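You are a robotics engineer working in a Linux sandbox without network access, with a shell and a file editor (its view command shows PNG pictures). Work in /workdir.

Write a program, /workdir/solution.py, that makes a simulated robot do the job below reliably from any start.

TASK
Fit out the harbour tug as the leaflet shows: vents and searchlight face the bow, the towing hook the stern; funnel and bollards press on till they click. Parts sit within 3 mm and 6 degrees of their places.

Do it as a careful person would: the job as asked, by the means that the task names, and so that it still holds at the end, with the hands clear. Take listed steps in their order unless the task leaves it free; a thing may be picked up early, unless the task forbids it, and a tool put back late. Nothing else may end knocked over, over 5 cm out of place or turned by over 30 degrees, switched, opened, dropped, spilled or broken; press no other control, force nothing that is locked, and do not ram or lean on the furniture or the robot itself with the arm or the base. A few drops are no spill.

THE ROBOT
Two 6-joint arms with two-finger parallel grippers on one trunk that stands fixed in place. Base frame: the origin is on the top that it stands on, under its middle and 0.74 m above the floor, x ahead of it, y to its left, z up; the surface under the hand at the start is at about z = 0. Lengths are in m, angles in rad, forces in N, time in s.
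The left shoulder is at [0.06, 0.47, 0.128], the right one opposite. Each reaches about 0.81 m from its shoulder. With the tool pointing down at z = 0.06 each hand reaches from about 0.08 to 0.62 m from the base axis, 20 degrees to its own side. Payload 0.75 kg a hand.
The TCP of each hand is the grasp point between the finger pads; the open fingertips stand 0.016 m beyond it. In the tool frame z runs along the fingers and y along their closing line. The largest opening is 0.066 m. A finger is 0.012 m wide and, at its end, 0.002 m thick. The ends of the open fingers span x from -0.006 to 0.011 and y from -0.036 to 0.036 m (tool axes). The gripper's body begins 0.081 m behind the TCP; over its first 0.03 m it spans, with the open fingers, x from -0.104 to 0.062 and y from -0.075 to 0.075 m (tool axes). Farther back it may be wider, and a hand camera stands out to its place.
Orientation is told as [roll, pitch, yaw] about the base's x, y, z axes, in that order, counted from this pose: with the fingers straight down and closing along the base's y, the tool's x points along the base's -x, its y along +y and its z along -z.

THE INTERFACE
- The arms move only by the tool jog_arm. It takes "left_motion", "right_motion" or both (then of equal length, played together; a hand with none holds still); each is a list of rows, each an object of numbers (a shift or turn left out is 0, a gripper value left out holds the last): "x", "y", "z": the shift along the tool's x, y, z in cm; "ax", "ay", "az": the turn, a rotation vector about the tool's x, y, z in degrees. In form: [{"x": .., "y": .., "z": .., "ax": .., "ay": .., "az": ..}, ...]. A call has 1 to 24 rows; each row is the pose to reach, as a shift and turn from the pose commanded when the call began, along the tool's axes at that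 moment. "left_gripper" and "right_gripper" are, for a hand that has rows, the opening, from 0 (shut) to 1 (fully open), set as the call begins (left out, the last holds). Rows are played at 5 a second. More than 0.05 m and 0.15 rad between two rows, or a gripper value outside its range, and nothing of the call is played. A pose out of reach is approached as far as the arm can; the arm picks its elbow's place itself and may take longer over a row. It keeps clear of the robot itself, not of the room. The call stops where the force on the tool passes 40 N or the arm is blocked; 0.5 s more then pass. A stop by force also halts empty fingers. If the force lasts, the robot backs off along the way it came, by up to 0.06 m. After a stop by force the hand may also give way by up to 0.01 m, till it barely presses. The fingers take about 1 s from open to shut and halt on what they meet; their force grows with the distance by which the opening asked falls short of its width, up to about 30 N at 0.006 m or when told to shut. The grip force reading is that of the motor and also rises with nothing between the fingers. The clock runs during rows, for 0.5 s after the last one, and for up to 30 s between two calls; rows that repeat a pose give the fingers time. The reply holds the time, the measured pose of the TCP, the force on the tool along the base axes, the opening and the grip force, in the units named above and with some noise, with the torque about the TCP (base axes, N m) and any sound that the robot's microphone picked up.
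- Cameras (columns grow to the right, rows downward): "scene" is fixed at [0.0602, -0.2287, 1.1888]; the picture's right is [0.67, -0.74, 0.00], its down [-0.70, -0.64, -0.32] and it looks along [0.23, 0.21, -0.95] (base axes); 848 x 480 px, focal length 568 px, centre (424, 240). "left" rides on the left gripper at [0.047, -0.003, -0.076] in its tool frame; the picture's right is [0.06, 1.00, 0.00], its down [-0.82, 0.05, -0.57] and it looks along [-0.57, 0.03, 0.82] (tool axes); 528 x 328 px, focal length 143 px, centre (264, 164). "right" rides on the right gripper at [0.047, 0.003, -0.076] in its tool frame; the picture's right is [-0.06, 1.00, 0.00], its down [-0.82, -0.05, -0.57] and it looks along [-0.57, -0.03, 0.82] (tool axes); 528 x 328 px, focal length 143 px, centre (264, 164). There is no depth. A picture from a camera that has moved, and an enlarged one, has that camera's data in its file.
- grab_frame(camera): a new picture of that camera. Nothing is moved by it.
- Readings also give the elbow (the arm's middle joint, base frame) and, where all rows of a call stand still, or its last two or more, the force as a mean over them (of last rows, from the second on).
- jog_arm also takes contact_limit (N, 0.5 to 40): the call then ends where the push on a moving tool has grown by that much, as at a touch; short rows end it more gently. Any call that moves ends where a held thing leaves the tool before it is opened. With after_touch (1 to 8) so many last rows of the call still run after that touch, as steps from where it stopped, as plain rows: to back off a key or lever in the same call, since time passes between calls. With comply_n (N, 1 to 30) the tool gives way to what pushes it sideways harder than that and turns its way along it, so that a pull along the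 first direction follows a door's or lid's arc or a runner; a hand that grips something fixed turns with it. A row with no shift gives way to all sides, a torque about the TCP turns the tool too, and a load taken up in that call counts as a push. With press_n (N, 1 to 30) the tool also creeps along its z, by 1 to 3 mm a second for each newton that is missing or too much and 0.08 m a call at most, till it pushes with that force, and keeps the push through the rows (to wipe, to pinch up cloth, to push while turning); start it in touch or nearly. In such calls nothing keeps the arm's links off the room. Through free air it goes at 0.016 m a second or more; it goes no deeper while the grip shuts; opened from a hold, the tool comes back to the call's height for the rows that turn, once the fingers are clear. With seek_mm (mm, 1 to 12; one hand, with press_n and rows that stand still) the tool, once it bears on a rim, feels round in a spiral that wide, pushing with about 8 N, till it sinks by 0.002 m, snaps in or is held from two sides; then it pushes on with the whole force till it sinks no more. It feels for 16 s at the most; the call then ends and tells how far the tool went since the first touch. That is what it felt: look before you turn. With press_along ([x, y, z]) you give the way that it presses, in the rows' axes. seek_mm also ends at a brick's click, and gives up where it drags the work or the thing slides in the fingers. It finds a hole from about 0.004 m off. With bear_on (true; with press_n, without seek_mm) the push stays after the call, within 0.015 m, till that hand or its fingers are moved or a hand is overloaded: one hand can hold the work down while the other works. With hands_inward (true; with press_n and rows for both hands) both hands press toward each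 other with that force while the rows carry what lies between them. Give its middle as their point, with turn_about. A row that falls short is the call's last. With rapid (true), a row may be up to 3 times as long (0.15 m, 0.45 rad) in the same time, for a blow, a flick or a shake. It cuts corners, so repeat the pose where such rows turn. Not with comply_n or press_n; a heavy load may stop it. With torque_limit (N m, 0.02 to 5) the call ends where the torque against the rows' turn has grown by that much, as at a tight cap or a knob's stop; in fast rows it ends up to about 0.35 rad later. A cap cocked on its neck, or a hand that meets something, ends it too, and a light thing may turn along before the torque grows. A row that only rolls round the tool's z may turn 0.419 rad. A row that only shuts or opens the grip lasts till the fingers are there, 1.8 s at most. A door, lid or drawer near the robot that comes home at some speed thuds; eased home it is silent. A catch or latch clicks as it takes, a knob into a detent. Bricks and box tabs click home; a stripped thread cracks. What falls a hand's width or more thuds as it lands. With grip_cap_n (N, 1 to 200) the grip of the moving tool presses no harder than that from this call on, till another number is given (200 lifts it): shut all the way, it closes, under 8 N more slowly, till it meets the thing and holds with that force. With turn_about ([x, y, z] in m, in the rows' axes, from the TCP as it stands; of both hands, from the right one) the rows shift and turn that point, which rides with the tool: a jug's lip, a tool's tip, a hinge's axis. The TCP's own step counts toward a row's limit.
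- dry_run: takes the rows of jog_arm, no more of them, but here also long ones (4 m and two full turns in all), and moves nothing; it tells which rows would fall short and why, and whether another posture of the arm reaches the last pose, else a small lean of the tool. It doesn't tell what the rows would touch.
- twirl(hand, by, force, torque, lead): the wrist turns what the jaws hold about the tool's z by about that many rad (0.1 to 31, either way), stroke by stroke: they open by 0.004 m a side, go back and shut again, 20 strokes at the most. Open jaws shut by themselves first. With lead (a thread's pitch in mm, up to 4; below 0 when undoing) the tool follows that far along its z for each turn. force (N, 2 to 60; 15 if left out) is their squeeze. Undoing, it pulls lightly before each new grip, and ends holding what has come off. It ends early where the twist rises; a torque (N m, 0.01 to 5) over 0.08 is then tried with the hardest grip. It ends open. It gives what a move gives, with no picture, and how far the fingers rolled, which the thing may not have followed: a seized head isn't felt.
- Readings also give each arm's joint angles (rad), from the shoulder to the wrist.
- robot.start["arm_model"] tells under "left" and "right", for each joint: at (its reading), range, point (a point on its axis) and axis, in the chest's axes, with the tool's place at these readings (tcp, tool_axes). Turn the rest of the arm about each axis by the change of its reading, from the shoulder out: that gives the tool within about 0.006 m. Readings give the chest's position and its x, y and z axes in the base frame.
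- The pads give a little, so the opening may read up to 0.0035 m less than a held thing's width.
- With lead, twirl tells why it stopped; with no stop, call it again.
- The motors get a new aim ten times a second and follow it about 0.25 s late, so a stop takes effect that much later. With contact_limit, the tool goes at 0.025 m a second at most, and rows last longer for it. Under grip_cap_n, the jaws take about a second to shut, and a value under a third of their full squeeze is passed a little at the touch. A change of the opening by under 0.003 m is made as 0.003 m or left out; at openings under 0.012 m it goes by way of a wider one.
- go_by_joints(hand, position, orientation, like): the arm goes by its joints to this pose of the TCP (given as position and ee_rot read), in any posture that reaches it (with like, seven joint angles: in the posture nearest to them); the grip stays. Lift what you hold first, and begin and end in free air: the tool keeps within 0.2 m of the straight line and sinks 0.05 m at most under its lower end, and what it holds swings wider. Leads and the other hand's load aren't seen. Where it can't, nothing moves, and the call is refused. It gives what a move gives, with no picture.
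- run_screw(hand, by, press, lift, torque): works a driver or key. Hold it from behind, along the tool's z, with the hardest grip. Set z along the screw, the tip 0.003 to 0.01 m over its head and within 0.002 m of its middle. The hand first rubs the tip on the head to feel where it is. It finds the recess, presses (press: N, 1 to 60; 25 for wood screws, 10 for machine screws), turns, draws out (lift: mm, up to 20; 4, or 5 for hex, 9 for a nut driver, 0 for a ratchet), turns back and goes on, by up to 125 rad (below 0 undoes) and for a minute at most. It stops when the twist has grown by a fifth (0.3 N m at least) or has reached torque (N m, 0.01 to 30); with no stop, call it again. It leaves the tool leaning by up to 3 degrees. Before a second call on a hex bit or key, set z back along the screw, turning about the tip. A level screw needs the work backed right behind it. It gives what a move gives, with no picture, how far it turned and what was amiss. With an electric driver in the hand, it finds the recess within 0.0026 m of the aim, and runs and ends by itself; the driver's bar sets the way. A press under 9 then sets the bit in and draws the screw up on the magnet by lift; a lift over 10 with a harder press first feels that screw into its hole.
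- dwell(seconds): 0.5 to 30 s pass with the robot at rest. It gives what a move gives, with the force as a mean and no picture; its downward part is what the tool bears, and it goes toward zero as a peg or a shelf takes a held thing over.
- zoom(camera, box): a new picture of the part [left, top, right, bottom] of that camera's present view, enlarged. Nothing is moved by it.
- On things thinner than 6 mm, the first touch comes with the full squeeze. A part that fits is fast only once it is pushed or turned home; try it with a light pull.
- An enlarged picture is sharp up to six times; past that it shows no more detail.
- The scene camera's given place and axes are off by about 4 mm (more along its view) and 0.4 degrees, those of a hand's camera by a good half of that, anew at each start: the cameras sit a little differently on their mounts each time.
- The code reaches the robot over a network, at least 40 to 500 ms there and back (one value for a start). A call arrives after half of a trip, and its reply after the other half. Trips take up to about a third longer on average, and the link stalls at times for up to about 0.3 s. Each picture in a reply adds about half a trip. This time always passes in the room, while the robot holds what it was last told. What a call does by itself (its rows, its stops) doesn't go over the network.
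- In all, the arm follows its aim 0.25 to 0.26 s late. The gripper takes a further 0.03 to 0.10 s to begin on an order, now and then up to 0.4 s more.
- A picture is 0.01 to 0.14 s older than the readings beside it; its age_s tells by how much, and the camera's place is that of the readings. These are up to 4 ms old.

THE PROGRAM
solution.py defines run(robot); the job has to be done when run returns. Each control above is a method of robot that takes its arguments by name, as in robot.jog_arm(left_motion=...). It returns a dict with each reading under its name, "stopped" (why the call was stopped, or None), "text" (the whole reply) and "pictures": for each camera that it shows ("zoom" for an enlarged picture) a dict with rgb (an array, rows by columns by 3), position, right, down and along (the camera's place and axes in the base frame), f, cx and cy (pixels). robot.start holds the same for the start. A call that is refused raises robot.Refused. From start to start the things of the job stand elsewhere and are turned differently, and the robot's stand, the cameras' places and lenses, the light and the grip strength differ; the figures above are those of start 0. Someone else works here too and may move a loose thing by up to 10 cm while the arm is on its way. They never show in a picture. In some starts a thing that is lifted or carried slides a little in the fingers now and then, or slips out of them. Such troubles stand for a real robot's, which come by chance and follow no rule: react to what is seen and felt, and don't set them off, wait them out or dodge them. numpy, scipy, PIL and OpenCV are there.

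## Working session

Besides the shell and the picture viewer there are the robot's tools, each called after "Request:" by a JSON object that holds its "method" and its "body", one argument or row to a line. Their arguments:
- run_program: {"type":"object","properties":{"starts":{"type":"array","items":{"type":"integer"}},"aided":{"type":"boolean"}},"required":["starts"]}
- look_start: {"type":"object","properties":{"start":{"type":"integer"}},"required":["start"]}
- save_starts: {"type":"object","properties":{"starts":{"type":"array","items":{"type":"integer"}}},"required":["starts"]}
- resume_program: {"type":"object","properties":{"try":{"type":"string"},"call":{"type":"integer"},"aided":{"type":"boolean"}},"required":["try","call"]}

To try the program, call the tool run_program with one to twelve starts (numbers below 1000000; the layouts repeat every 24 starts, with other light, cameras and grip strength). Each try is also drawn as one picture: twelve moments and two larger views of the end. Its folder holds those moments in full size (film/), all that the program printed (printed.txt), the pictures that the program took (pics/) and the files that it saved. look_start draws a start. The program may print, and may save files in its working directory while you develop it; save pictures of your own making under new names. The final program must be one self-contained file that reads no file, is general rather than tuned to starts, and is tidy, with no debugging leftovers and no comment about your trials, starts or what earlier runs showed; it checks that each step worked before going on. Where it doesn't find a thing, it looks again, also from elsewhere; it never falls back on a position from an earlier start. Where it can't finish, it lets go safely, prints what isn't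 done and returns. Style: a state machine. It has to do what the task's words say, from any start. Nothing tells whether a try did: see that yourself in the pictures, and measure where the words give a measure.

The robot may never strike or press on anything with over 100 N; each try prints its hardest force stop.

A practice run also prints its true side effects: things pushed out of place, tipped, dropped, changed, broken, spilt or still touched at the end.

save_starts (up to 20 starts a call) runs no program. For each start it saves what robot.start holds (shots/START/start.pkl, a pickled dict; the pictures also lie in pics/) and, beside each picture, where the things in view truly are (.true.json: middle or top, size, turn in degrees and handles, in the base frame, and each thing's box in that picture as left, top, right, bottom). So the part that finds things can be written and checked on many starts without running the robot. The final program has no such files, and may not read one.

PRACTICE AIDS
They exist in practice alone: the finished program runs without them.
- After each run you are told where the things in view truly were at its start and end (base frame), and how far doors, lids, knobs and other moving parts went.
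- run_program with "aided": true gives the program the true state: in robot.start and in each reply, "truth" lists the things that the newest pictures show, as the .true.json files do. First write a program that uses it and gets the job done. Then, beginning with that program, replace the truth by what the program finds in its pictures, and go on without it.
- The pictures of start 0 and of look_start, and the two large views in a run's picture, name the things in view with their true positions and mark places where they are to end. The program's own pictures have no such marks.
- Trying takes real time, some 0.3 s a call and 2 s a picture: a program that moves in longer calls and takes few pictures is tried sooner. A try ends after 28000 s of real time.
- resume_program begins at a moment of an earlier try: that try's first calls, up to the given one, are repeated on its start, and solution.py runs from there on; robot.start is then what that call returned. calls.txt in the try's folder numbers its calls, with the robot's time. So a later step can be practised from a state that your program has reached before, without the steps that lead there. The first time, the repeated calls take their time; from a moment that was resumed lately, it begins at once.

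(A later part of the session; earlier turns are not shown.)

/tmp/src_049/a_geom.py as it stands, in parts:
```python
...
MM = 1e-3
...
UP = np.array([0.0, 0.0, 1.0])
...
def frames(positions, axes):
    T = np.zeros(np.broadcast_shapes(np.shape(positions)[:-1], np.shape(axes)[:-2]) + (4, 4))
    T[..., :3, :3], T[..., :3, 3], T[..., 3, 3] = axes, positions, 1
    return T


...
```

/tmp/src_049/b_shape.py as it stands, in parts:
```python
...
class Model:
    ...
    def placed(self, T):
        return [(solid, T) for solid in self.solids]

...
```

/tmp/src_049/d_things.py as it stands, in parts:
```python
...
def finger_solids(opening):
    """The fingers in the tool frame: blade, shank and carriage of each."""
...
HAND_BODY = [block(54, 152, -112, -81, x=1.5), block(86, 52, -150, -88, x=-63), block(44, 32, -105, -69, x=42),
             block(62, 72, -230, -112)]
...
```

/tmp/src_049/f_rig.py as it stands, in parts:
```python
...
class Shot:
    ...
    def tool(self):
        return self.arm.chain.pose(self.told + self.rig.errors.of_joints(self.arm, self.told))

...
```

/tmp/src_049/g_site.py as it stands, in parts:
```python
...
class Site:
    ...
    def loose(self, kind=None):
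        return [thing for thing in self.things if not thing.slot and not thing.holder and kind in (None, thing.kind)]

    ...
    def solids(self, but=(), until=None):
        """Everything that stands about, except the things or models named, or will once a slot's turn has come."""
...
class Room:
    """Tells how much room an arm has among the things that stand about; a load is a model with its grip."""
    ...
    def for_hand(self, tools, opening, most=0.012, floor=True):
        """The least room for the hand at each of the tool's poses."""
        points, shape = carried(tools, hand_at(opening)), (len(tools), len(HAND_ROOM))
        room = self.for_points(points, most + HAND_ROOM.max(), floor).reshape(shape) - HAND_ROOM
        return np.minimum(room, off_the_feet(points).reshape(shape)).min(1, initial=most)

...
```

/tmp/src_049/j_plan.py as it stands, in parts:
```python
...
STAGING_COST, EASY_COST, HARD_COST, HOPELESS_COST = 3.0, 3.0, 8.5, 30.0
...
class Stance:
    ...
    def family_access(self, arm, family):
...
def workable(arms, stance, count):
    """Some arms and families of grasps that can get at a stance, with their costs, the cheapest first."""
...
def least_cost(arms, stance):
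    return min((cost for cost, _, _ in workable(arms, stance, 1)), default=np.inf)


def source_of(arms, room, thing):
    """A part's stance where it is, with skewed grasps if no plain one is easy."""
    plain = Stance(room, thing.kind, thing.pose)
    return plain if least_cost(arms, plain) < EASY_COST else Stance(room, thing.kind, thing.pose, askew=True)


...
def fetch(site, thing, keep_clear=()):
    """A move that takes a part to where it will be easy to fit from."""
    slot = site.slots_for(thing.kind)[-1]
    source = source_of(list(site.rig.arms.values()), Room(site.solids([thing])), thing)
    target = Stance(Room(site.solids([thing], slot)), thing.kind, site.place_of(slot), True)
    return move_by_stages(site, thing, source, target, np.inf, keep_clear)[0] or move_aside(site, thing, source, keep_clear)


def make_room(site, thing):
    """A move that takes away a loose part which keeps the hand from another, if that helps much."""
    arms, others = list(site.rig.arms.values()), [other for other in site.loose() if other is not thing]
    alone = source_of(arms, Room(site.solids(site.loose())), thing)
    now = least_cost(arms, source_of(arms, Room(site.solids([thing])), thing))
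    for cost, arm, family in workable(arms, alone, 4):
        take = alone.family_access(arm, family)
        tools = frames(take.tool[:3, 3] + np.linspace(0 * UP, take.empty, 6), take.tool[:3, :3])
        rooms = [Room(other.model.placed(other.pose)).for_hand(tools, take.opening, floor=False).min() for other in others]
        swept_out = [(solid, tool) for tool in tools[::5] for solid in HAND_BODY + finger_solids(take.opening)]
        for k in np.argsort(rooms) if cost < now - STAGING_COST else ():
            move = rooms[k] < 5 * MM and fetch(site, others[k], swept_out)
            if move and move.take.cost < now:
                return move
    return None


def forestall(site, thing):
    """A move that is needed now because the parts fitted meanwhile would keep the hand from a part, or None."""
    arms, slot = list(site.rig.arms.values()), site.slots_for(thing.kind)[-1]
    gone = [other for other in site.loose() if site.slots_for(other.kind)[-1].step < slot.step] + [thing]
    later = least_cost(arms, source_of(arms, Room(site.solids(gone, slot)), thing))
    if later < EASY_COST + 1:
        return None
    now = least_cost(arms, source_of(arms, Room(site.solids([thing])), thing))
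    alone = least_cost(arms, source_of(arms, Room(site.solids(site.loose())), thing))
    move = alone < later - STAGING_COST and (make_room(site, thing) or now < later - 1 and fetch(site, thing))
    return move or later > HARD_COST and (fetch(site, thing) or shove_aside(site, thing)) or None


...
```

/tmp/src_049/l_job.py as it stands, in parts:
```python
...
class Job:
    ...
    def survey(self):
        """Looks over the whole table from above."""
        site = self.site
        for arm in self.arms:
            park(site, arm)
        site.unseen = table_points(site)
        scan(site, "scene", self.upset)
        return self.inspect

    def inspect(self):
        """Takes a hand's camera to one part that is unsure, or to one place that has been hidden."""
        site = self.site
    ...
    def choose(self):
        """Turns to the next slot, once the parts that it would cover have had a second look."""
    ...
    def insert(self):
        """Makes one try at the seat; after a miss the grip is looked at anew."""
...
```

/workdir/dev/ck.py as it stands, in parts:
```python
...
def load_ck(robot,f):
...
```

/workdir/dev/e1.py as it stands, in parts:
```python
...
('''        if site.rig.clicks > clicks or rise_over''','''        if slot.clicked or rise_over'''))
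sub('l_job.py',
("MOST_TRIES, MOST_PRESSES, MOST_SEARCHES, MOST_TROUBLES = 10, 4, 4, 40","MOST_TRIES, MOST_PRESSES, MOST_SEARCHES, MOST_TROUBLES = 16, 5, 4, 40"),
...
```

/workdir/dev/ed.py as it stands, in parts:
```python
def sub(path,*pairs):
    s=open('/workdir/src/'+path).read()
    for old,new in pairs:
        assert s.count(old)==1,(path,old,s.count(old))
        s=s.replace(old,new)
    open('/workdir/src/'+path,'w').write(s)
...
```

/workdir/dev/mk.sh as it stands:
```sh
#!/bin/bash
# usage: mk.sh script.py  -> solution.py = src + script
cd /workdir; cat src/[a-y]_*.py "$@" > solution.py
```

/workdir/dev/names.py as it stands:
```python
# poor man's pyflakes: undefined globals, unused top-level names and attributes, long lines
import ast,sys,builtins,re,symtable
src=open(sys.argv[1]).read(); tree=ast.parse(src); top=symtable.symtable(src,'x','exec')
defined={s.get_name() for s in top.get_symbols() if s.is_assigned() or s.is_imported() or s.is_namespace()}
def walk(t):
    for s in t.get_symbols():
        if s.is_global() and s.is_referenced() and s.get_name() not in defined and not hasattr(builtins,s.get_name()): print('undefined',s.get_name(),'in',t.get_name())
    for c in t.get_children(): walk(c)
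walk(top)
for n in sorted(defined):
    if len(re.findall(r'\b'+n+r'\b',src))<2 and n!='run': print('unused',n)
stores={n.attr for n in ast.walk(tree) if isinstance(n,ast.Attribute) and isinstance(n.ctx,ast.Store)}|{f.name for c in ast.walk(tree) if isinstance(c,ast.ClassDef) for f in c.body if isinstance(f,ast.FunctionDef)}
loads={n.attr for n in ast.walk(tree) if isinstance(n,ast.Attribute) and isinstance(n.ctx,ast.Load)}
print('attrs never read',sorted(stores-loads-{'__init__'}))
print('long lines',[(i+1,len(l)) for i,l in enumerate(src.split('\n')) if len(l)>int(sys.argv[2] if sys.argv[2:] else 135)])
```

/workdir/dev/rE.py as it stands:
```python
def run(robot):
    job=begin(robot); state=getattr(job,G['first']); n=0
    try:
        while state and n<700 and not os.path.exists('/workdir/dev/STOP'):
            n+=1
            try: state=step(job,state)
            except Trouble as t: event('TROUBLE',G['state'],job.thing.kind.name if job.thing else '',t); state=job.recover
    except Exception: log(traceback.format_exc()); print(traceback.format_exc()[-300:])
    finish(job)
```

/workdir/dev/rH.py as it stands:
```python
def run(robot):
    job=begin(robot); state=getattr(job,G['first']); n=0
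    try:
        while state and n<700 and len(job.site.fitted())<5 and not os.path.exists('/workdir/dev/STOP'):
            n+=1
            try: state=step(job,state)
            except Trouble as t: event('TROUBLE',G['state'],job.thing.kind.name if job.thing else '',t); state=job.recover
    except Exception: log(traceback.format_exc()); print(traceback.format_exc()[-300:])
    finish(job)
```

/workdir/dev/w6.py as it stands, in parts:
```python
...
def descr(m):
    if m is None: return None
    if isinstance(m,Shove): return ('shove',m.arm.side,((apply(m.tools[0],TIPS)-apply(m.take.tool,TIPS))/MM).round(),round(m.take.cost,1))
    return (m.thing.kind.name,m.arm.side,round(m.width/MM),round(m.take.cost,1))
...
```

```bash
cd /workdir && cat > /tmp/e4.py <<'E'
import sys; sys.path.insert(0,'/workdir/dev')
from ed import *
s=open('/workdir/src/j_plan.py').read()
a=s.index('def make_room('); b=s.index('def forestall(')
new='''def evict(site, thing, take, least_room, limit):
    """A move, with a grasp cheaper than a limit, for a loose part that stands too near the hand's way to another; or None."""
    others = [other for other in site.loose() if other is not thing]
    tools = frames(take.tool[:3, 3] + np.linspace(0 * UP, take.empty, 6), take.tool[:3, :3])
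    rooms = [Room(other.model.placed(other.pose)).for_hand(tools, take.opening, floor=False).min() for other in others]
    swept_out = [(solid, tool) for tool in tools[::5] for solid in HAND_BODY + finger_solids(take.opening)]
    for k in np.argsort(rooms):
        move = rooms[k] < least_room and fetch(site, others[k], swept_out)
        if move and move.take.cost < limit:
            return move
    return None


def make_room(site, thing):
    """A move that takes away a loose part which keeps the hand from another, if that helps much."""
    arms = list(site.rig.arms.values())
    alone = source_of(arms, Room(site.solids(site.loose())), thing)
    now = least_cost(arms, source_of(arms, Room(site.solids([thing])), thing))
    for cost, arm, family in workable(arms, alone, 4):
        move = cost < now - STAGING_COST and evict(site, thing, alone.family_access(arm, family), 5 * MM, now)
        if move:
            return move
    return None


'''
open('/workdir/src/j_plan.py','w').write(s[:a]+new+s[b:])
sub('l_job.py',('''            return self.inspect
        self.move, self.thing, self.arm, self.repeats''','''            return self.inspect
        if isinstance(move, Move) and move.take.cost > 2 * EASY_COST and self.tries <= self.MOST_TRIES // 2:
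            move = evict(site, move.thing, move.take, 3 * MM, 2 * EASY_COST) or move
        self.move, self.thing, self.arm, self.repeats'''))
E
python3 /tmp/e4.py; cat > dev/w11.py <<'E'
from w6 import *
for f in ('050_start3009/ck/0197_choose','050_start3009/ck/0201_choose','049_start3061/ck/0296_choose','049_start3109/ck/0271_choose')+tuple(x[14:-4] for r,n in (('050_start3033',222),('050_start3046',221)) for x in [ [y for y in sorted(glob.glob(f'/workdir/runs/{r}/ck/*_choose.pkl')) if int(os.path.basename(y)[:4])<n][-1]]):
    job=load_ck(None,f'/workdir/runs/{f}.pkl')[0]
    t0=time.time(); s=job.choose(); s2=s()
    print(f,s.__name__,s2.__name__,descr(job.move),round(time.time()-t0,1))
E
python3 dev/w11.py
```

```text
050_start3009/ck/0197_choose plan_move approach ('cowl vent', 'left', 13, np.float64(2.2)) 7.4
050_start3009/ck/0201_choose plan_move approach ('cowl vent', 'left', 13, np.float64(2.2)) 4.9
049_start3061/ck/0296_choose plan_move approach ('towing post', 'left', 14, np.float64(2.0)) 1.7
049_start3109/ck/0271_choose plan_move approach ('towing post', 'left', 14, np.float64(1.7)) 2.6
050_start3033/ck/0207_choose plan_move approach ('cowl vent', 'left', 13, np.float64(2.3)) 4.7
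050_start3046/ck/0209_choose plan_move approach ('mast', 'right', 7, np.float64(0.0)) 34.4
```

```bash
cd /workdir && cp -r src /tmp/src_051 && dev/mk.sh && python3 dev/names.py solution.py; awk 'length>130' solution.py | wc -l; dev/mk.sh dev/log.py dev/rE.py
```

```text
attrs never read []
long lines []
0
```

Request:
{"method": "run_program", "body": {
  "starts": [3105,3129,3181,3205,3006,3030,3012,3036,3023,3047,3017,3021]
}}

```text
start 3105: the program ran to its end; ended at 1039 s after 848 calls; force stops 0; side effects: none; picture: runs/051_start3105/film.png
truly, at the start (base frame, m): ballast weight middle [0.233, -0.092, 0.011], turned -155.0 degrees; drive motor middle [0.397, 0.235, 0.014], turned -105.0 degrees; battery pack middle [0.189, 0.028, 0.013], turned 9.0 degrees; radio receiver middle [0.122, -0.064, 0.011], turned -125.0 degrees; engine casing middle [0.369, 0.398, 0.023], turned -41.0 degrees; cowl vent middle [0.498, 0.075, 0.021], turned 110.0 degrees; cowl vent middle [0.185, 0.128, 0.021], turned 65.0 degrees; deckhouse middle [0.425, -0.357, 0.025], turned -4.0 degrees; wheelhouse middle [0.265, 0.132, 0.02], turned -19.0 degrees; wheelhouse roof middle [0.069, -0.236, 0.01], turned 145.0 degrees; tug searchlight middle [0.324, -0.34, 0.013], turned -78.0 degrees; mast middle [0.439, -0.288, 0.065], turned -69.0 degrees; anchor winch middle [0.236, -0.252, 0.015], turned 91.0 degrees; towing post middle [0.485, -0.103, 0.014], turned 162.0 degrees; lifeboat middle [0.269, 0.322, 0.013], turned 7.0 degrees; funnel middle [0.223, 0.395, 0.016], turned 127.0 degrees
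truly, at the end (base frame, m): battery pack middle [0.37, -0.022, 0.077], turned -90.0 degrees; radio receiver middle [0.37, -0.064, 0.075], turned 90.0 degrees; engine casing middle [0.37, 0.059, 0.087], turned -90.0 degrees; cowl vent middle [0.387, 0.082, 0.121], turned -90.0 degrees; cowl vent middle [0.351, 0.082, 0.121], turned -91.0 degrees; deckhouse middle [0.37, -0.043, 0.089], turned -90.0 degrees; wheelhouse middle [0.37, -0.059, 0.126], turned -90.0 degrees; wheelhouse roof middle [0.37, -0.058, 0.15], turned -90.0 degrees; tug searchlight middle [0.37, -0.059, 0.164], turned -90.0 degrees; mast middle [0.37, -0.11, 0.143], turned -90.0 degrees; anchor winch middle [0.37, -0.155, 0.093], turned 90.0 degrees; towing post middle [0.37, 0.124, 0.092], turned -90.0 degrees; lifeboat middle [0.37, 0.175, 0.091], turned -90.0 degrees; funnel middle [0.37, 0.039, 0.131], turned -169.0 degrees; deck bollard middle [0.41, -0.122, 0.089], turned -171.0 degrees; deck bollard middle [0.333, 0.165, 0.089], turned 27.0 degrees
The tug is fitted out.
fitted 20 time 1039.4 real 1293 cpu 89

start 3129: the program ran to its end; ended at 1084 s after 859 calls; force stops 0; side effects: none; picture: runs/051_start3129/film.png
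truly, at the start (base frame, m): ballast weight middle [0.233, -0.092, 0.011], turned -155.0 degrees; drive motor middle [0.397, 0.235, 0.014], turned -105.0 degrees; battery pack middle [0.189, 0.028, 0.013], turned 9.0 degrees; radio receiver middle [0.122, -0.064, 0.011], turned -125.0 degrees; engine casing middle [0.369, 0.398, 0.023], turned -41.0 degrees; cowl vent middle [0.498, 0.075, 0.021], turned 110.0 degrees; cowl vent middle [0.185, 0.128, 0.021], turned 65.0 degrees; deckhouse middle [0.425, -0.357, 0.025], turned -4.0 degrees; wheelhouse middle [0.265, 0.132, 0.02], turned -19.0 degrees; wheelhouse roof middle [0.069, -0.236, 0.01], turned 145.0 degrees; tug searchlight middle [0.324, -0.34, 0.013], turned -78.0 degrees; mast middle [0.439, -0.288, 0.065], turned -69.0 degrees; anchor winch middle [0.236, -0.252, 0.015], turned 91.0 degrees; towing post middle [0.485, -0.103, 0.014], turned 162.0 degrees; lifeboat middle [0.269, 0.322, 0.013], turned 7.0 degrees; funnel middle [0.223, 0.395, 0.016], turned 127.0 degrees
truly, at the end (base frame, m): engine casing middle [0.37, 0.058, 0.087], turned -90.0 degrees; cowl vent middle [0.388, 0.081, 0.121], turned -90.0 degrees; cowl vent middle [0.352, 0.082, 0.121], turned -90.0 degrees; deckhouse middle [0.37, -0.043, 0.089], turned -90.0 degrees; wheelhouse middle [0.37, -0.059, 0.126], turned -90.0 degrees; wheelhouse roof middle [0.37, -0.058, 0.15], turned 90.0 degrees; tug searchlight middle [0.37, -0.059, 0.164], turned -90.0 degrees; mast middle [0.37, -0.11, 0.143], turned 90.0 degrees; anchor winch middle [0.37, -0.155, 0.093], turned 90.0 degrees; towing post middle [0.37, 0.124, 0.092], turned -90.0 degrees; lifeboat middle [0.37, 0.175, 0.091], turned -90.0 degrees; funnel middle [0.37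, 0.038, 0.131], turned -133.0 degrees; deck bollard middle [0.41, -0.122, 0.089], turned -179.0 degrees; deck bollard middle [0.333, 0.165, 0.089], turned 154.0 degrees; deck bollard middle [0.407, 0.165, 0.089], turned -154.0 degrees; deck bollard middle [0.33, -0.122, 0.089], turned -6.0 degrees
The tug is fitted out.
fitted 20 time 1083.6 real 1311 cpu 88

start 3181: the program ran to its end; ended at 1780 s after 1689 calls; force stops 1, the hardest at 44 N; side effects: none; picture: runs/051_start3181/film.png
truly, at the start (base frame, m): ballast weight middle [0.036, -0.264, 0.011], turned 150.0 degrees; drive motor middle [0.228, 0.075, 0.014], turned 138.0 degrees; battery pack middle [0.49, -0.204, 0.013], turned -177.0 degrees; radio receiver middle [0.273, -0.529, 0.011], turned 19.0 degrees; engine casing middle [0.125, 0.115, 0.023], turned 74.0 degrees; cowl vent middle [0.32, 0.263, 0.021], turned -172.0 degrees; cowl vent middle [0.171, -0.15, 0.021], turned 101.0 degrees; deckhouse middle [0.426, -0.503, 0.025], turned 112.0 degrees; wheelhouse middle [0.049, -0.166, 0.02], turned 93.0 degrees; wheelhouse roof middle [0.522, -0.285, 0.01], turned -169.0 degrees; tug searchlight middle [0.191, -0.215, 0.013], turned 15.0 degrees; mast middle [0.534, -0.407, 0.065], turned -162.0 degrees; anchor winch middle [0.178, -0.387, 0.015], turned -17.0 degrees; towing post middle [0.518, 0.095, 0.014], turned -146.0 degrees; lifeboat middle [0.478, 0.041, 0.013], turned -5.0 degrees; funnel middle [0.288, 0.008, 0.016], turned -101.0 degrees
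truly, at the end (base frame, m): ballast weight middle [0.37, -0.113, 0.075], turned -90.0 degrees; drive motor middle [0.37, -0.07, 0.078], turned -90.0 degrees; battery pack middle [0.37, -0.172, 0.077], turned -90.0 degrees; radio receiver middle [0.37, -0.214, 0.075], turned -90.0 degrees; engine casing middle [0.37, -0.091, 0.087], turned -90.0 degrees; cowl vent middle [0.352, -0.068, 0.121], turned -90.0 degrees; cowl vent middle [0.387, -0.068, 0.121], turned -90.0 degrees; deckhouse middle [0.37, -0.192, 0.089], turned -90.0 degrees; wheelhouse middle [0.371, -0.208, 0.126], turned 90.0 degrees; wheelhouse roof middle [0.371, -0.207, 0.15], turned 90.0 degrees; tug searchlight middle [0.371, -0.208, 0.164], turned -90.0 degrees; mast middle [0.37, -0.26, 0.143], turned -90.0 degrees; anchor winch middle [0.37, -0.305, 0.093], turned -90.0 degrees; towing post middle [0.37, -0.026, 0.092], turned -91.0 degrees; lifeboat middle [0.37, 0.025, 0.091], turned -90.0 degrees; funnel middle [0.37, -0.111, 0.131], turned 159.0 degrees
The tug is fitted out.
fitted 20 time 1779.8 real 2321 cpu 139

start 3205: the program ran to its end; ended at 368 s after 274 calls; force stops 0; side effects: none; picture: runs/051_start3205/film.png
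truly, at the start (base frame, m): ballast weight middle [0.036, -0.264, 0.011], turned 150.0 degrees; drive motor middle [0.228, 0.075, 0.014], turned 138.0 degrees; battery pack middle [0.49, -0.204, 0.013], turned -177.0 degrees; radio receiver middle [0.273, -0.529, 0.011], turned 19.0 degrees; engine casing middle [0.125, 0.115, 0.023], turned 74.0 degrees; cowl vent middle [0.32, 0.263, 0.021], turned -172.0 degrees; cowl vent middle [0.171, -0.15, 0.021], turned 101.0 degrees; deckhouse middle [0.426, -0.503, 0.025], turned 112.0 degrees; wheelhouse middle [0.049, -0.166, 0.02], turned 93.0 degrees; wheelhouse roof middle [0.522, -0.285, 0.01], turned -169.0 degrees; tug searchlight middle [0.191, -0.215, 0.013], turned 15.0 degrees; mast middle [0.534, -0.407, 0.065], turned -162.0 degrees; anchor winch middle [0.178, -0.387, 0.015], turned -17.0 degrees; towing post middle [0.518, 0.095, 0.014], turned -146.0 degrees; lifeboat middle [0.478, 0.041, 0.013], turned -5.0 degrees; funnel middle [0.288, 0.008, 0.016], turned -101.0 degrees
truly, at the end (base frame, m): ballast weight middle [0.37, -0.113, 0.075], turned 91.0 degrees; drive motor middle [0.37, -0.071, 0.078], turned 90.0 degrees; battery pack middle [0.37, -0.171, 0.077], turned 91.0 degrees; radio receiver middle [0.37, -0.213, 0.075], turned 90.0 degrees; engine casing middle [0.125, 0.115, 0.023], turned 74.0 degrees; cowl vent middle [0.32, 0.263, 0.021], turned -172.0 degrees; cowl vent middle [0.171, -0.15, 0.021], turned 101.0 degrees; deckhouse middle [0.426, -0.503, 0.025], turned 112.0 degrees; wheelhouse middle [0.049, -0.166, 0.02], turned 93.0 degrees; tug searchlight middle [0.191, -0.215, 0.013], turned 15.0 degrees; mast middle [0.534, -0.407, 0.065], turned -162.0 degrees; anchor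 winch middle [0.178, -0.387, 0.015], turned -17.0 degrees; towing post middle [0.518, 0.095, 0.014], turned -146.0 degrees; lifeboat middle [0.478, 0.041, 0.013], turned -5.0 degrees; funnel middle [0.288, 0.008, 0.016], turned -101.0 degrees; deck bollard middle [0.23, -0.16, 0.008], turned 4.0 degrees
    move = forestall(site, thing)
  File "solution.py", line 2381, in forestall
    gone = [other for other in site.loose() if site.slots_for(other.kind)[-1].step < slot.step] + [thing]
                                               ~~~~~~~~~~~~~~~~~~~~~~~~~~^^^^
IndexError: list index out of range

fitted 4 time 364.3 real 513 cpu 56

start 3006: the program ran to its end; ended at 1122 s after 861 calls; force stops 0; side effects: none; picture: runs/051_start3006/film.png
truly, at the start (base frame, m): ballast weight middle [0.128, 0.272, 0.011], turned 76.0 degrees; drive motor middle [0.168, -0.005, 0.014], turned 3.0 degrees; battery pack middle [0.444, -0.191, 0.013], turned 131.0 degrees; radio receiver middle [0.249, 0.21, 0.011], turned -141.0 degrees; engine casing middle [0.259, 0.353, 0.023], turned -167.0 degrees; cowl vent middle [0.429, 0.235, 0.021], turned -15.0 degrees; cowl vent middle [0.082, -0.01, 0.021], turned -39.0 degrees; deckhouse middle [0.47, -0.329, 0.025], turned -35.0 degrees; wheelhouse middle [0.436, -0.081, 0.02], turned -172.0 degrees; wheelhouse roof middle [-0.022, -0.203, 0.01], turned -76.0 degrees; tug searchlight middle [0.19, 0.045, 0.013], turned 6.0 degrees; mast middle [0.249, -0.269, 0.065], turned 14.0 degrees; anchor winch middle [0.13, -0.242, 0.015], turned -169.0 degrees; towing post middle [0.238, -0.124, 0.014], turned 102.0 degrees; lifeboat middle [0.179, 0.16, 0.013], turned 139.0 degrees; funnel middle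 [0.431, 0.125, 0.016], turned 2.0 degrees
truly, at the end (base frame, m): ballast weight middle [0.32, 0.038, 0.075], turned 90.0 degrees; drive motor middle [0.32, 0.08, 0.078], turned 90.0 degrees; engine casing middle [0.321, 0.058, 0.087], turned -90.0 degrees; cowl vent middle [0.339, 0.081, 0.121], turned -90.0 degrees; cowl vent middle [0.303, 0.081, 0.121], turned -90.0 degrees; deckhouse middle [0.32, -0.042, 0.089], turned -90.0 degrees; wheelhouse middle [0.319, -0.058, 0.126], turned 90.0 degrees; wheelhouse roof middle [0.319, -0.058, 0.15], turned 90.0 degrees; tug searchlight middle [0.319, -0.059, 0.164], turned -90.0 degrees; mast middle [0.32, -0.11, 0.143], turned 90.0 degrees; anchor winch middle [0.32, -0.155, 0.093], turned -90.0 degrees; towing post middle [0.32, 0.124, 0.092], turned -90.0 degrees; lifeboat middle [0.32, 0.175, 0.091], turned 90.0 degrees; funnel middle [0.321, 0.038, 0.131], turned -145.0 degrees; deck bollard middle [0.357, 0.165, 0.089], turned 167.0 degrees; deck bollard middle [0.28, -0.122, 0.089], turned -24.0 degrees
The tug is fitted out.
fitted 20 time 1122.1 real 1352 cpu 87

start 3030: the program ran to its end; ended at 1320 s after 921 calls; force stops 0; side effects: none; picture: runs/051_start3030/film.png
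truly, at the start (base frame, m): ballast weight middle [0.128, 0.272, 0.011], turned 76.0 degrees; drive motor middle [0.168, -0.005, 0.014], turned 3.0 degrees; battery pack middle [0.443, -0.191, 0.013], turned 131.0 degrees; radio receiver middle [0.249, 0.21, 0.011], turned -141.0 degrees; engine casing middle [0.259, 0.353, 0.023], turned -167.0 degrees; cowl vent middle [0.429, 0.235, 0.021], turned -15.0 degrees; cowl vent middle [0.082, -0.01, 0.021], turned -39.0 degrees; deckhouse middle [0.47, -0.329, 0.025], turned -35.0 degrees; wheelhouse middle [0.436, -0.081, 0.02], turned -172.0 degrees; wheelhouse roof middle [-0.022, -0.203, 0.01], turned -76.0 degrees; tug searchlight middle [0.19, 0.045, 0.013], turned 6.0 degrees; mast middle [0.249, -0.269, 0.065], turned 14.0 degrees; anchor winch middle [0.13, -0.242, 0.015], turned -169.0 degrees; towing post middle [0.238, -0.124, 0.014], turned 102.0 degrees; lifeboat middle [0.179, 0.16, 0.013], turned 139.0 degrees; funnel middle [0.431, 0.125, 0.016], turned 2.0 degrees
truly, at the end (base frame, m): engine casing middle [0.32, 0.058, 0.087], turned -90.0 degrees; cowl vent middle [0.338, 0.082, 0.121], turned -90.0 degrees; cowl vent middle [0.303, 0.082, 0.121], turned -90.0 degrees; deckhouse middle [0.32, -0.043, 0.089], turned -90.0 degrees; wheelhouse middle [0.32, -0.059, 0.126], turned 90.0 degrees; wheelhouse roof middle [0.32, -0.059, 0.15], turned 90.0 degrees; tug searchlight middle [0.32, -0.059, 0.164], turned -90.0 degrees; mast middle [0.32, -0.11, 0.143], turned -90.0 degrees; anchor winch middle [0.32, -0.155, 0.093], turned -90.0 degrees; towing post middle [0.32, 0.124, 0.092], turned -90.0 degrees; lifeboat middle [0.32, 0.175, 0.091], turned 90.0 degrees; funnel middle [0.32, 0.038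, 0.131], turned -148.0 degrees; deck bollard middle [0.357, 0.165, 0.089], turned 169.0 degrees; deck bollard middle [0.28, -0.122, 0.089], turned 19.0 degrees; deck bollard middle [0.36, -0.122, 0.089], turned -178.0 degrees; deck bollard middle [0.283, 0.165, 0.089], turned -18.0 degrees
The tug is fitted out.
fitted 20 time 1319.9 real 1643 cpu 220

start 3012: the program ran to its end; ended at 1099 s after 794 calls; force stops 0; side effects: none; picture: runs/051_start3012/film.png
truly, at the start (base frame, m): ballast weight middle [0.15, -0.06, 0.011], turned 86.0 degrees; drive motor middle [0.472, -0.003, 0.014], turned 143.0 degrees; battery pack middle [0.415, -0.286, 0.013], turned 146.0 degrees; radio receiver middle [0.263, -0.214, 0.011], turned 18.0 degrees; engine casing middle [0.356, 0.339, 0.023], turned -25.0 degrees; cowl vent middle [0.184, 0.289, 0.021], turned -29.0 degrees; cowl vent middle [0.224, -0.023, 0.021], turned 135.0 degrees; deckhouse middle [0.509, -0.144, 0.025], turned -26.0 degrees; wheelhouse middle [0.25, -0.296, 0.02], turned 176.0 degrees; wheelhouse roof middle [0.423, -0.423, 0.01], turned 172.0 degrees; tug searchlight middle [0.309, -0.249, 0.013], turned 8.0 degrees; mast middle [0.234, -0.096, 0.065], turned -9.0 degrees; anchor winch middle [0.111, -0.237, 0.015], turned -59.0 degrees; towing post middle [0.193, 0.226, 0.014], turned -131.0 degrees; lifeboat middle [0.291, 0.185, 0.013], turned -28.0 degrees; funnel middle [0.507, 0.178, 0.016], turned -147.0 degrees
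truly, at the end (base frame, m): ballast weight middle [0.37, -0.013, 0.075], turned 90.0 degrees; radio receiver middle [0.37, -0.114, 0.075], turned 90.0 degrees; engine casing middle [0.371, 0.008, 0.087], turned -90.0 degrees; cowl vent middle [0.389, 0.031, 0.121], turned -91.0 degrees; cowl vent middle [0.353, 0.032, 0.121], turned -90.0 degrees; deckhouse middle [0.37, -0.092, 0.089], turned -90.0 degrees; wheelhouse middle [0.37, -0.108, 0.126], turned -90.0 degrees; wheelhouse roof middle [0.37, -0.108, 0.15], turned -90.0 degrees; tug searchlight middle [0.37, -0.109, 0.164], turned -90.0 degrees; mast middle [0.37, -0.16, 0.143], turned 90.0 degrees; anchor winch middle [0.37, -0.205, 0.093], turned -90.0 degrees; towing post middle [0.37, 0.074, 0.092], turned -90.0 degrees; lifeboat middle [0.37, 0.125, 0.091], turned 90.0 degrees; funnel middle [0.371, -0.012, 0.131], turned -165.0 degrees; deck bollard middle [0.333, 0.115, 0.089], turned 153.0 degrees; deck bollard middle [0.41, -0.172, 0.089], turned -54.0 degrees
The tug is fitted out.
fitted 20 time 1098.4 real 1332 cpu 110

start 3036: the program ran to its end; ended at 1176 s after 926 calls; force stops 0; side effects: none; picture: runs/051_start3036/film.png
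truly, at the start (base frame, m): ballast weight middle [0.15, -0.06, 0.011], turned 86.0 degrees; drive motor middle [0.472, -0.003, 0.014], turned 143.0 degrees; battery pack middle [0.415, -0.286, 0.013], turned 146.0 degrees; radio receiver middle [0.263, -0.214, 0.011], turned 18.0 degrees; engine casing middle [0.356, 0.339, 0.023], turned -25.0 degrees; cowl vent middle [0.185, 0.289, 0.021], turned -29.0 degrees; cowl vent middle [0.224, -0.023, 0.021], turned 135.0 degrees; deckhouse middle [0.509, -0.144, 0.025], turned -26.0 degrees; wheelhouse middle [0.25, -0.297, 0.02], turned 176.0 degrees; wheelhouse roof middle [0.422, -0.423, 0.01], turned 172.0 degrees; tug searchlight middle [0.309, -0.249, 0.013], turned 8.0 degrees; mast middle [0.234, -0.096, 0.065], turned -9.0 degrees; anchor winch middle [0.111, -0.237, 0.015], turned -59.0 degrees; towing post middle [0.193, 0.226, 0.014], turned -131.0 degrees; lifeboat middle [0.291, 0.185, 0.013], turned -28.0 degrees; funnel middle [0.507, 0.178, 0.016], turned -147.0 degrees
truly, at the end (base frame, m): ballast weight middle [0.37, -0.013, 0.075], turned -90.0 degrees; drive motor middle [0.37, 0.029, 0.078], turned 90.0 degrees; engine casing middle [0.37, 0.008, 0.087], turned -90.0 degrees; cowl vent middle [0.351, 0.032, 0.121], turned -90.0 degrees; cowl vent middle [0.388, 0.031, 0.121], turned -89.0 degrees; deckhouse middle [0.37, -0.093, 0.089], turned -90.0 degrees; wheelhouse middle [0.369, -0.109, 0.126], turned -90.0 degrees; wheelhouse roof middle [0.37, -0.109, 0.15], turned -90.0 degrees; tug searchlight middle [0.37, -0.11, 0.164], turned -90.0 degrees; mast middle [0.37, -0.16, 0.143], turned -90.0 degrees; anchor winch middle [0.37, -0.205, 0.093], turned -90.0 degrees; towing post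 middle [0.37, 0.074, 0.092], turned -89.0 degrees; lifeboat middle [0.37, 0.125, 0.091], turned 90.0 degrees; funnel middle [0.37, -0.012, 0.131], turned -162.0 degrees; deck bollard middle [0.333, 0.115, 0.089], turned 27.0 degrees; deck bollard middle [0.41, -0.172, 0.089], turned -53.0 degrees
The tug is fitted out.
fitted 20 time 1175.6 real 1447 cpu 119

start 3023: the program ran to its end; ended at 1201 s after 874 calls; force stops 0; side effects: none; picture: runs/051_start3023/film.png
truly, at the start (base frame, m): ballast weight middle [0.396, 0.364, 0.011], turned 72.0 degrees; drive motor middle [0.203, 0.385, 0.014], turned 116.0 degrees; battery pack middle [0.368, -0.314, 0.013], turned 116.0 degrees; radio receiver middle [0.236, 0.139, 0.011], turned 42.0 degrees; engine casing middle [0.308, 0.493, 0.023], turned -174.0 degrees; cowl vent middle [0.147, 0.195, 0.021], turned 139.0 degrees; cowl vent middle [0.279, 0.095, 0.021], turned -63.0 degrees; deckhouse middle [0.563, -0.254, 0.025], turned -176.0 degrees; wheelhouse middle [0.169, -0.131, 0.02], turned -32.0 degrees; wheelhouse roof middle [0.491, -0.01, 0.01], turned 97.0 degrees; tug searchlight middle [0.229, -0.14, 0.013], turned 63.0 degrees; mast middle [0.472, -0.157, 0.065], turned -146.0 degrees; anchor winch middle [0.334, -0.261, 0.015], turned -121.0 degrees; funnel middle [0.164, 0.104, 0.016], turned 1.0 degrees; deck bollard middle [0.263, 0.224, 0.008], turned -117.0 degrees; deck bollard middle [0.247, -0.069, 0.008], turned 151.0 degrees
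truly, at the end (base frame, m): ballast weight middle [0.37, 0.137, 0.075], turned -90.0 degrees; engine casing middle [0.37, 0.158, 0.087], turned -90.0 degrees; cowl vent middle [0.388, 0.182, 0.121], turned -90.0 degrees; cowl vent middle [0.352, 0.182, 0.121], turned -90.0 degrees; deckhouse middle [0.37, 0.057, 0.089], turned -90.0 degrees; wheelhouse middle [0.37, 0.042, 0.126], turned -90.0 degrees; wheelhouse roof middle [0.37, 0.042, 0.15], turned 90.0 degrees; tug searchlight middle [0.37, 0.041, 0.164], turned -90.0 degrees; mast middle [0.37, -0.01, 0.143], turned -90.0 degrees; anchor winch middle [0.37, -0.055, 0.093], turned -90.0 degrees; towing post middle [0.37, 0.225, 0.092], turned -90.0 degrees; lifeboat middle [0.37, 0.275, 0.091], turned -90.0 degrees; funnel middle [0.371, 0.138, 0.131], turned -168.0 degrees; deck bollard middle [0.41, -0.022, 0.089], turned -149.0 degrees; deck bollard middle [0.407, 0.265, 0.089], turned -172.0 degrees; deck bollard middle [0.333, 0.265, 0.089], turned 172.0 degrees
The tug is fitted out.
fitted 20 time 1200.9 real 1472 cpu 113

start 3047: the program ran to its end; ended at 1138 s after 860 calls; force stops 0; side effects: none; picture: runs/051_start3047/film.png
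truly, at the start (base frame, m): ballast weight middle [0.396, 0.364, 0.011], turned 72.0 degrees; drive motor middle [0.203, 0.385, 0.014], turned 116.0 degrees; battery pack middle [0.368, -0.314, 0.013], turned 116.0 degrees; radio receiver middle [0.236, 0.139, 0.011], turned 42.0 degrees; engine casing middle [0.308, 0.493, 0.023], turned -174.0 degrees; cowl vent middle [0.147, 0.195, 0.021], turned 139.0 degrees; cowl vent middle [0.279, 0.095, 0.021], turned -63.0 degrees; deckhouse middle [0.563, -0.254, 0.025], turned -176.0 degrees; wheelhouse middle [0.169, -0.131, 0.02], turned -32.0 degrees; wheelhouse roof middle [0.491, -0.01, 0.01], turned 97.0 degrees; tug searchlight middle [0.229, -0.14, 0.013], turned 63.0 degrees; mast middle [0.472, -0.157, 0.065], turned -146.0 degrees; anchor winch middle [0.334, -0.261, 0.015], turned -121.0 degrees; lifeboat middle [0.457, 0.166, 0.013], turned -74.0 degrees; funnel middle [0.164, 0.104, 0.016], turned 1.0 degrees; deck bollard middle [0.263, 0.224, 0.008], turned -117.0 degrees
truly, at the end (base frame, m): drive motor middle [0.37, 0.18, 0.078], turned -90.0 degrees; battery pack middle [0.37, 0.078, 0.077], turned 90.0 degrees; radio receiver middle [0.37, 0.036, 0.075], turned 90.0 degrees; engine casing middle [0.369, 0.159, 0.087], turned -90.0 degrees; cowl vent middle [0.387, 0.182, 0.121], turned -90.0 degrees; cowl vent middle [0.351, 0.182, 0.121], turned -90.0 degrees; deckhouse middle [0.369, 0.057, 0.089], turned -90.0 degrees; wheelhouse middle [0.37, 0.041, 0.126], turned 90.0 degrees; wheelhouse roof middle [0.37, 0.041, 0.15], turned 90.0 degrees; tug searchlight middle [0.37, 0.04, 0.164], turned -90.0 degrees; mast middle [0.37, -0.01, 0.143], turned 91.0 degrees; anchor winch middle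 [0.37, -0.055, 0.093], turned -90.0 degrees; towing post middle [0.37, 0.224, 0.092], turned -90.0 degrees; lifeboat middle [0.37, 0.275, 0.091], turned 90.0 degrees; funnel middle [0.369, 0.139, 0.131], turned -173.0 degrees; deck bollard middle [0.41, -0.022, 0.089], turned -163.0 degrees
The tug is fitted out.
fitted 20 time 1137.5 real 1416 cpu 116

start 3017: the program ran to its end; ended at 990 s after 768 calls; force stops 0; side effects: none; picture: runs/051_start3017/film.png
truly, at the start (base frame, m): ballast weight middle [0.194, -0.03, 0.011], turned -23.0 degrees; drive motor middle [0.1, 0.251, 0.014], turned -112.0 degrees; battery pack middle [0.451, -0.162, 0.013], turned -31.0 degrees; radio receiver middle [0.472, 0.028, 0.011], turned 78.0 degrees; engine casing middle [0.355, 0.265, 0.023], turned -74.0 degrees; cowl vent middle [0.408, 0.4, 0.021], turned 107.0 degrees; cowl vent middle [0.27, 0.264, 0.021], turned 155.0 degrees; deckhouse middle [0.462, -0.353, 0.025], turned -30.0 degrees; wheelhouse middle [0.158, -0.227, 0.02], turned 121.0 degrees; wheelhouse roof middle [0.141, -0.334, 0.01], turned 29.0 degrees; tug searchlight middle [0.448, -0.113, 0.013], turned 72.0 degrees; mast middle [0.249, -0.225, 0.065], turned 8.0 degrees; anchor winch middle [0.131, -0.132, 0.015], turned 171.0 degrees; towing post middle [0.477, -0.037, 0.014], turned 166.0 degrees; lifeboat middle [0.135, 0.336, 0.013], turned -154.0 degrees; funnel middle [0.438, 0.148, 0.016], turned -103.0 degrees
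truly, at the end (base frame, m): ballast weight middle [0.32, 0.038, 0.075], turned 90.0 degrees; drive motor middle [0.32, 0.08, 0.078], turned -90.0 degrees; engine casing middle [0.321, 0.058, 0.087], turned -90.0 degrees; cowl vent middle [0.302, 0.081, 0.121], turned -90.0 degrees; cowl vent middle [0.339, 0.081, 0.121], turned -90.0 degrees; deckhouse middle [0.32, -0.042, 0.089], turned -90.0 degrees; wheelhouse middle [0.32, -0.058, 0.126], turned -90.0 degrees; wheelhouse roof middle [0.321, -0.058, 0.15], turned -90.0 degrees; tug searchlight middle [0.321, -0.058, 0.164], turned -90.0 degrees; mast middle [0.32, -0.11, 0.143], turned -90.0 degrees; anchor winch middle [0.32, -0.155, 0.093], turned 90.0 degrees; towing post middle [0.32, 0.124, 0.092], turned -90.0 degrees; lifeboat middle [0.32, 0.175, 0.091], turned -90.0 degrees; funnel middle [0.321, 0.038, 0.131], turned 41.0 degrees; deck bollard middle [0.28, -0.122, 0.089], turned -4.0 degrees; deck bollard middle [0.36, -0.122, 0.089], turned -151.0 degrees
The tug is fitted out.
fitted 20 time 990.1 real 1226 cpu 74

start 3021: the program ran to its end; ended at 1089 s after 799 calls; force stops 0; side effects: none; picture: runs/051_start3021/film.png
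truly, at the start (base frame, m): ballast weight middle [0.181, 0.107, 0.011], turned 39.0 degrees; drive motor middle [0.466, 0.267, 0.014], turned 175.0 degrees; battery pack middle [0.506, -0.098, 0.013], turned -120.0 degrees; radio receiver middle [0.227, -0.015, 0.011], turned 16.0 degrees; engine casing middle [0.332, 0.342, 0.023], turned -40.0 degrees; cowl vent middle [0.054, 0.23, 0.021], turned -136.0 degrees; cowl vent middle [0.223, 0.354, 0.021], turned -167.0 degrees; deckhouse middle [0.058, -0.254, 0.025], turned -179.0 degrees; wheelhouse middle [0.271, -0.125, 0.02], turned -80.0 degrees; wheelhouse roof middle [0.538, -0.252, 0.01], turned -162.0 degrees; tug searchlight middle [0.269, -0.26, 0.013], turned -74.0 degrees; mast middle [0.527, 0.078, 0.065], turned -34.0 degrees; anchor winch middle [0.36, -0.29, 0.015], turned 27.0 degrees; towing post middle [0.131, 0.191, 0.014], turned -139.0 degrees; lifeboat middle [0.558, 0.382, 0.013], turned 33.0 degrees; funnel middle [0.275, 0.1, 0.016], turned -94.0 degrees
truly, at the end (base frame, m): engine casing middle [0.369, 0.109, 0.087], turned -90.0 degrees; cowl vent middle [0.387, 0.132, 0.121], turned -90.0 degrees; cowl vent middle [0.352, 0.132, 0.121], turned -90.0 degrees; deckhouse middle [0.37, 0.007, 0.089], turned -90.0 degrees; wheelhouse middle [0.369, -0.009, 0.126], turned -90.0 degrees; wheelhouse roof middle [0.369, -0.01, 0.15], turned -90.0 degrees; tug searchlight middle [0.369, -0.01, 0.164], turned -91.0 degrees; mast middle [0.37, -0.06, 0.143], turned -89.0 degrees; anchor winch middle [0.37, -0.105, 0.093], turned -90.0 degrees; towing post middle [0.37, 0.174, 0.092], turned -90.0 degrees; lifeboat middle [0.37, 0.225, 0.091], turned -90.0 degrees; funnel middle [0.37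, 0.089, 0.131], turned 138.0 degrees; deck bollard middle [0.333, 0.215, 0.089], turned 176.0 degrees; deck bollard middle [0.33, -0.072, 0.089], turned -81.0 degrees; deck bollard middle [0.407, 0.215, 0.089], turned -15.0 degrees; deck bollard middle [0.41, -0.072, 0.089], turned -175.0 degrees
The tug is fitted out.
fitted 20 time 1088.8 real 1522 cpu 284
```

```bash
cd /workdir && for r in runs/051_*; do echo $r; cut -c1-120 $r/events.txt | head -12; echo; done
```

```text
runs/051_start3006
286s    #97 seated False radio receiver sup0.79 n233 tint0.40 sh1.00 s78 [-1.  -1.4 -0.7  0.2 -0.7 -0.3] v [-531.]
358s    #115 seated False engine casing sup0.73 n342 tint0.85 sh0.81 s347 [-0.5 -2.1 -1.6 -0.1  0.1 -0. ] v [-1793.  -53
721s    grasp False towing post w 18.7 of 14.0
724s look_about towing post
1025s    #256 seated False mast sup0.74 n166 tint0.82 sh1.00 s158 [-0.4 -0.1 -0.1  0.1 -0.   7.2] v [-362.]
1030s    #260 seated False mast sup0.71 n265 tint0.64 sh1.00 s216 [-0.7 -0.6 -0.1 -0.   0.1  5.3] v [-446.]
1033s    #262 seated False mast sup0.63 n201 tint0.82 sh1.00 s198 [-0.8 -0.9 -0.3  0.1 -0.1  6.5] v [-533.]
1033s mend mast

runs/051_start3012


runs/051_start3017


runs/051_start3021
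307s    grasp False engine casing w 0.0 of 58.0
311s look_about engine casing

runs/051_start3023


runs/051_start3030
700s    grasp False towing post w 18.5 of 14.0
703s look_about towing post
773s look_about cowl vent
799s look_about cowl vent
826s look_about cowl vent
841s shove cowl vent
872s look_about cowl vent
896s TROUBLE pick cowl vent the arm fell short
922s TROUBLE pick cowl vent the arm fell short
948s TROUBLE pick cowl vent the arm fell short
950s shove cowl vent
995s look_about cowl vent

runs/051_start3036
239s TROUBLE carry drive motor stopped in row 1 (left hand): the held thing left the tool; the commanded pose is now the
241s find_dropped drive motor
247s look_about drive motor
290s    grasp False ballast weight w 0.0 of 26.0
294s look_about ballast weight

runs/051_start3047
234s look_about radio receiver

runs/051_start3105


runs/051_start3129
320s TROUBLE pick engine casing stopped in row 2 (left hand): the held thing left the tool; the commanded pose is now th
321s find_dropped engine casing
327s look_about engine casing

runs/051_start3181
561s    click False bollard F 29
598s TROUBLE press bollard stopped in row 12 (left hand): the force on the tool passed its limit at 44 N (the readings a

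runs/051_start3205
```

```bash
cd /workdir && ls src dev | head -120 && wc -l src/*.py && cat runs/051_start3205/events.txt | tail -30
```

```text
dev:
T7.pkl
b1.py
b2.py
base0.py
bundle.py
c1.py
camlist.py
ck.py
col.pkl
common.py
crop.py
e1.py
ed.py
f0.py
f1.py
g1.py
g2.py
gr.py
h0.py
h1.pkl
h1.py
h2.pkl
h2.py
h3.py
h4.pkl
h4.py
h5.py
hard.py
hullp.py
i1.py
i2.py
i3.py
i4.py
j1.py
j2.py
j3.py
j4.py
j5.py
j6.py
j7.py
j8.py
k0.py
k1.py
k2.py
k3.py
k4.py
k9.py
kinds0.py
l1.py
lg.sh
lib.py
log.py
m1.py
m2.py
m3.py
m4.py
m5.py
mk.sh
mos.py
mos7.pkl
n1.py
n2.py
n3.py
names.py
o1.py
o2.py
o3.py
o4.py
o5.py
o6.py
o7.py
o8.py
off.py
p1.py
p10.py
p2.py
p3.py
p4.py
p5.py
p6.py
p7.py
p8.py
p9.py
partsp.py
plan_view.py
pp.pkl
pp.py
ps.py
pv2.py
q1.py
q2.py
q3.py
q4.py
rA.py
rB.py
rC.py
rD.py
rE.py
rF.py
rG.py
rH.py
rS.py
rail.npy
refit.py
refit2.py
s1.py
s2.py
s3.py
s4.py
s5.py
s6.py
s7.py
sheet.py
show.py
t.py
t9.py
tmp_things.py
tr.py
u1.py
   117 src/a_geom.py
   194 src/b_shape.py
   213 src/c_view.py
   219 src/d_things.py
   145 src/d_with_kit.py
   244 src/e_arm.py
   127 src/f_rig.py
   317 src/g_site.py
    77 src/h_moves.py
   368 src/i_find.py
   489 src/j_plan.py
   249 src/k_hand.py
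   439 src/l_job.py
  3198 total
```

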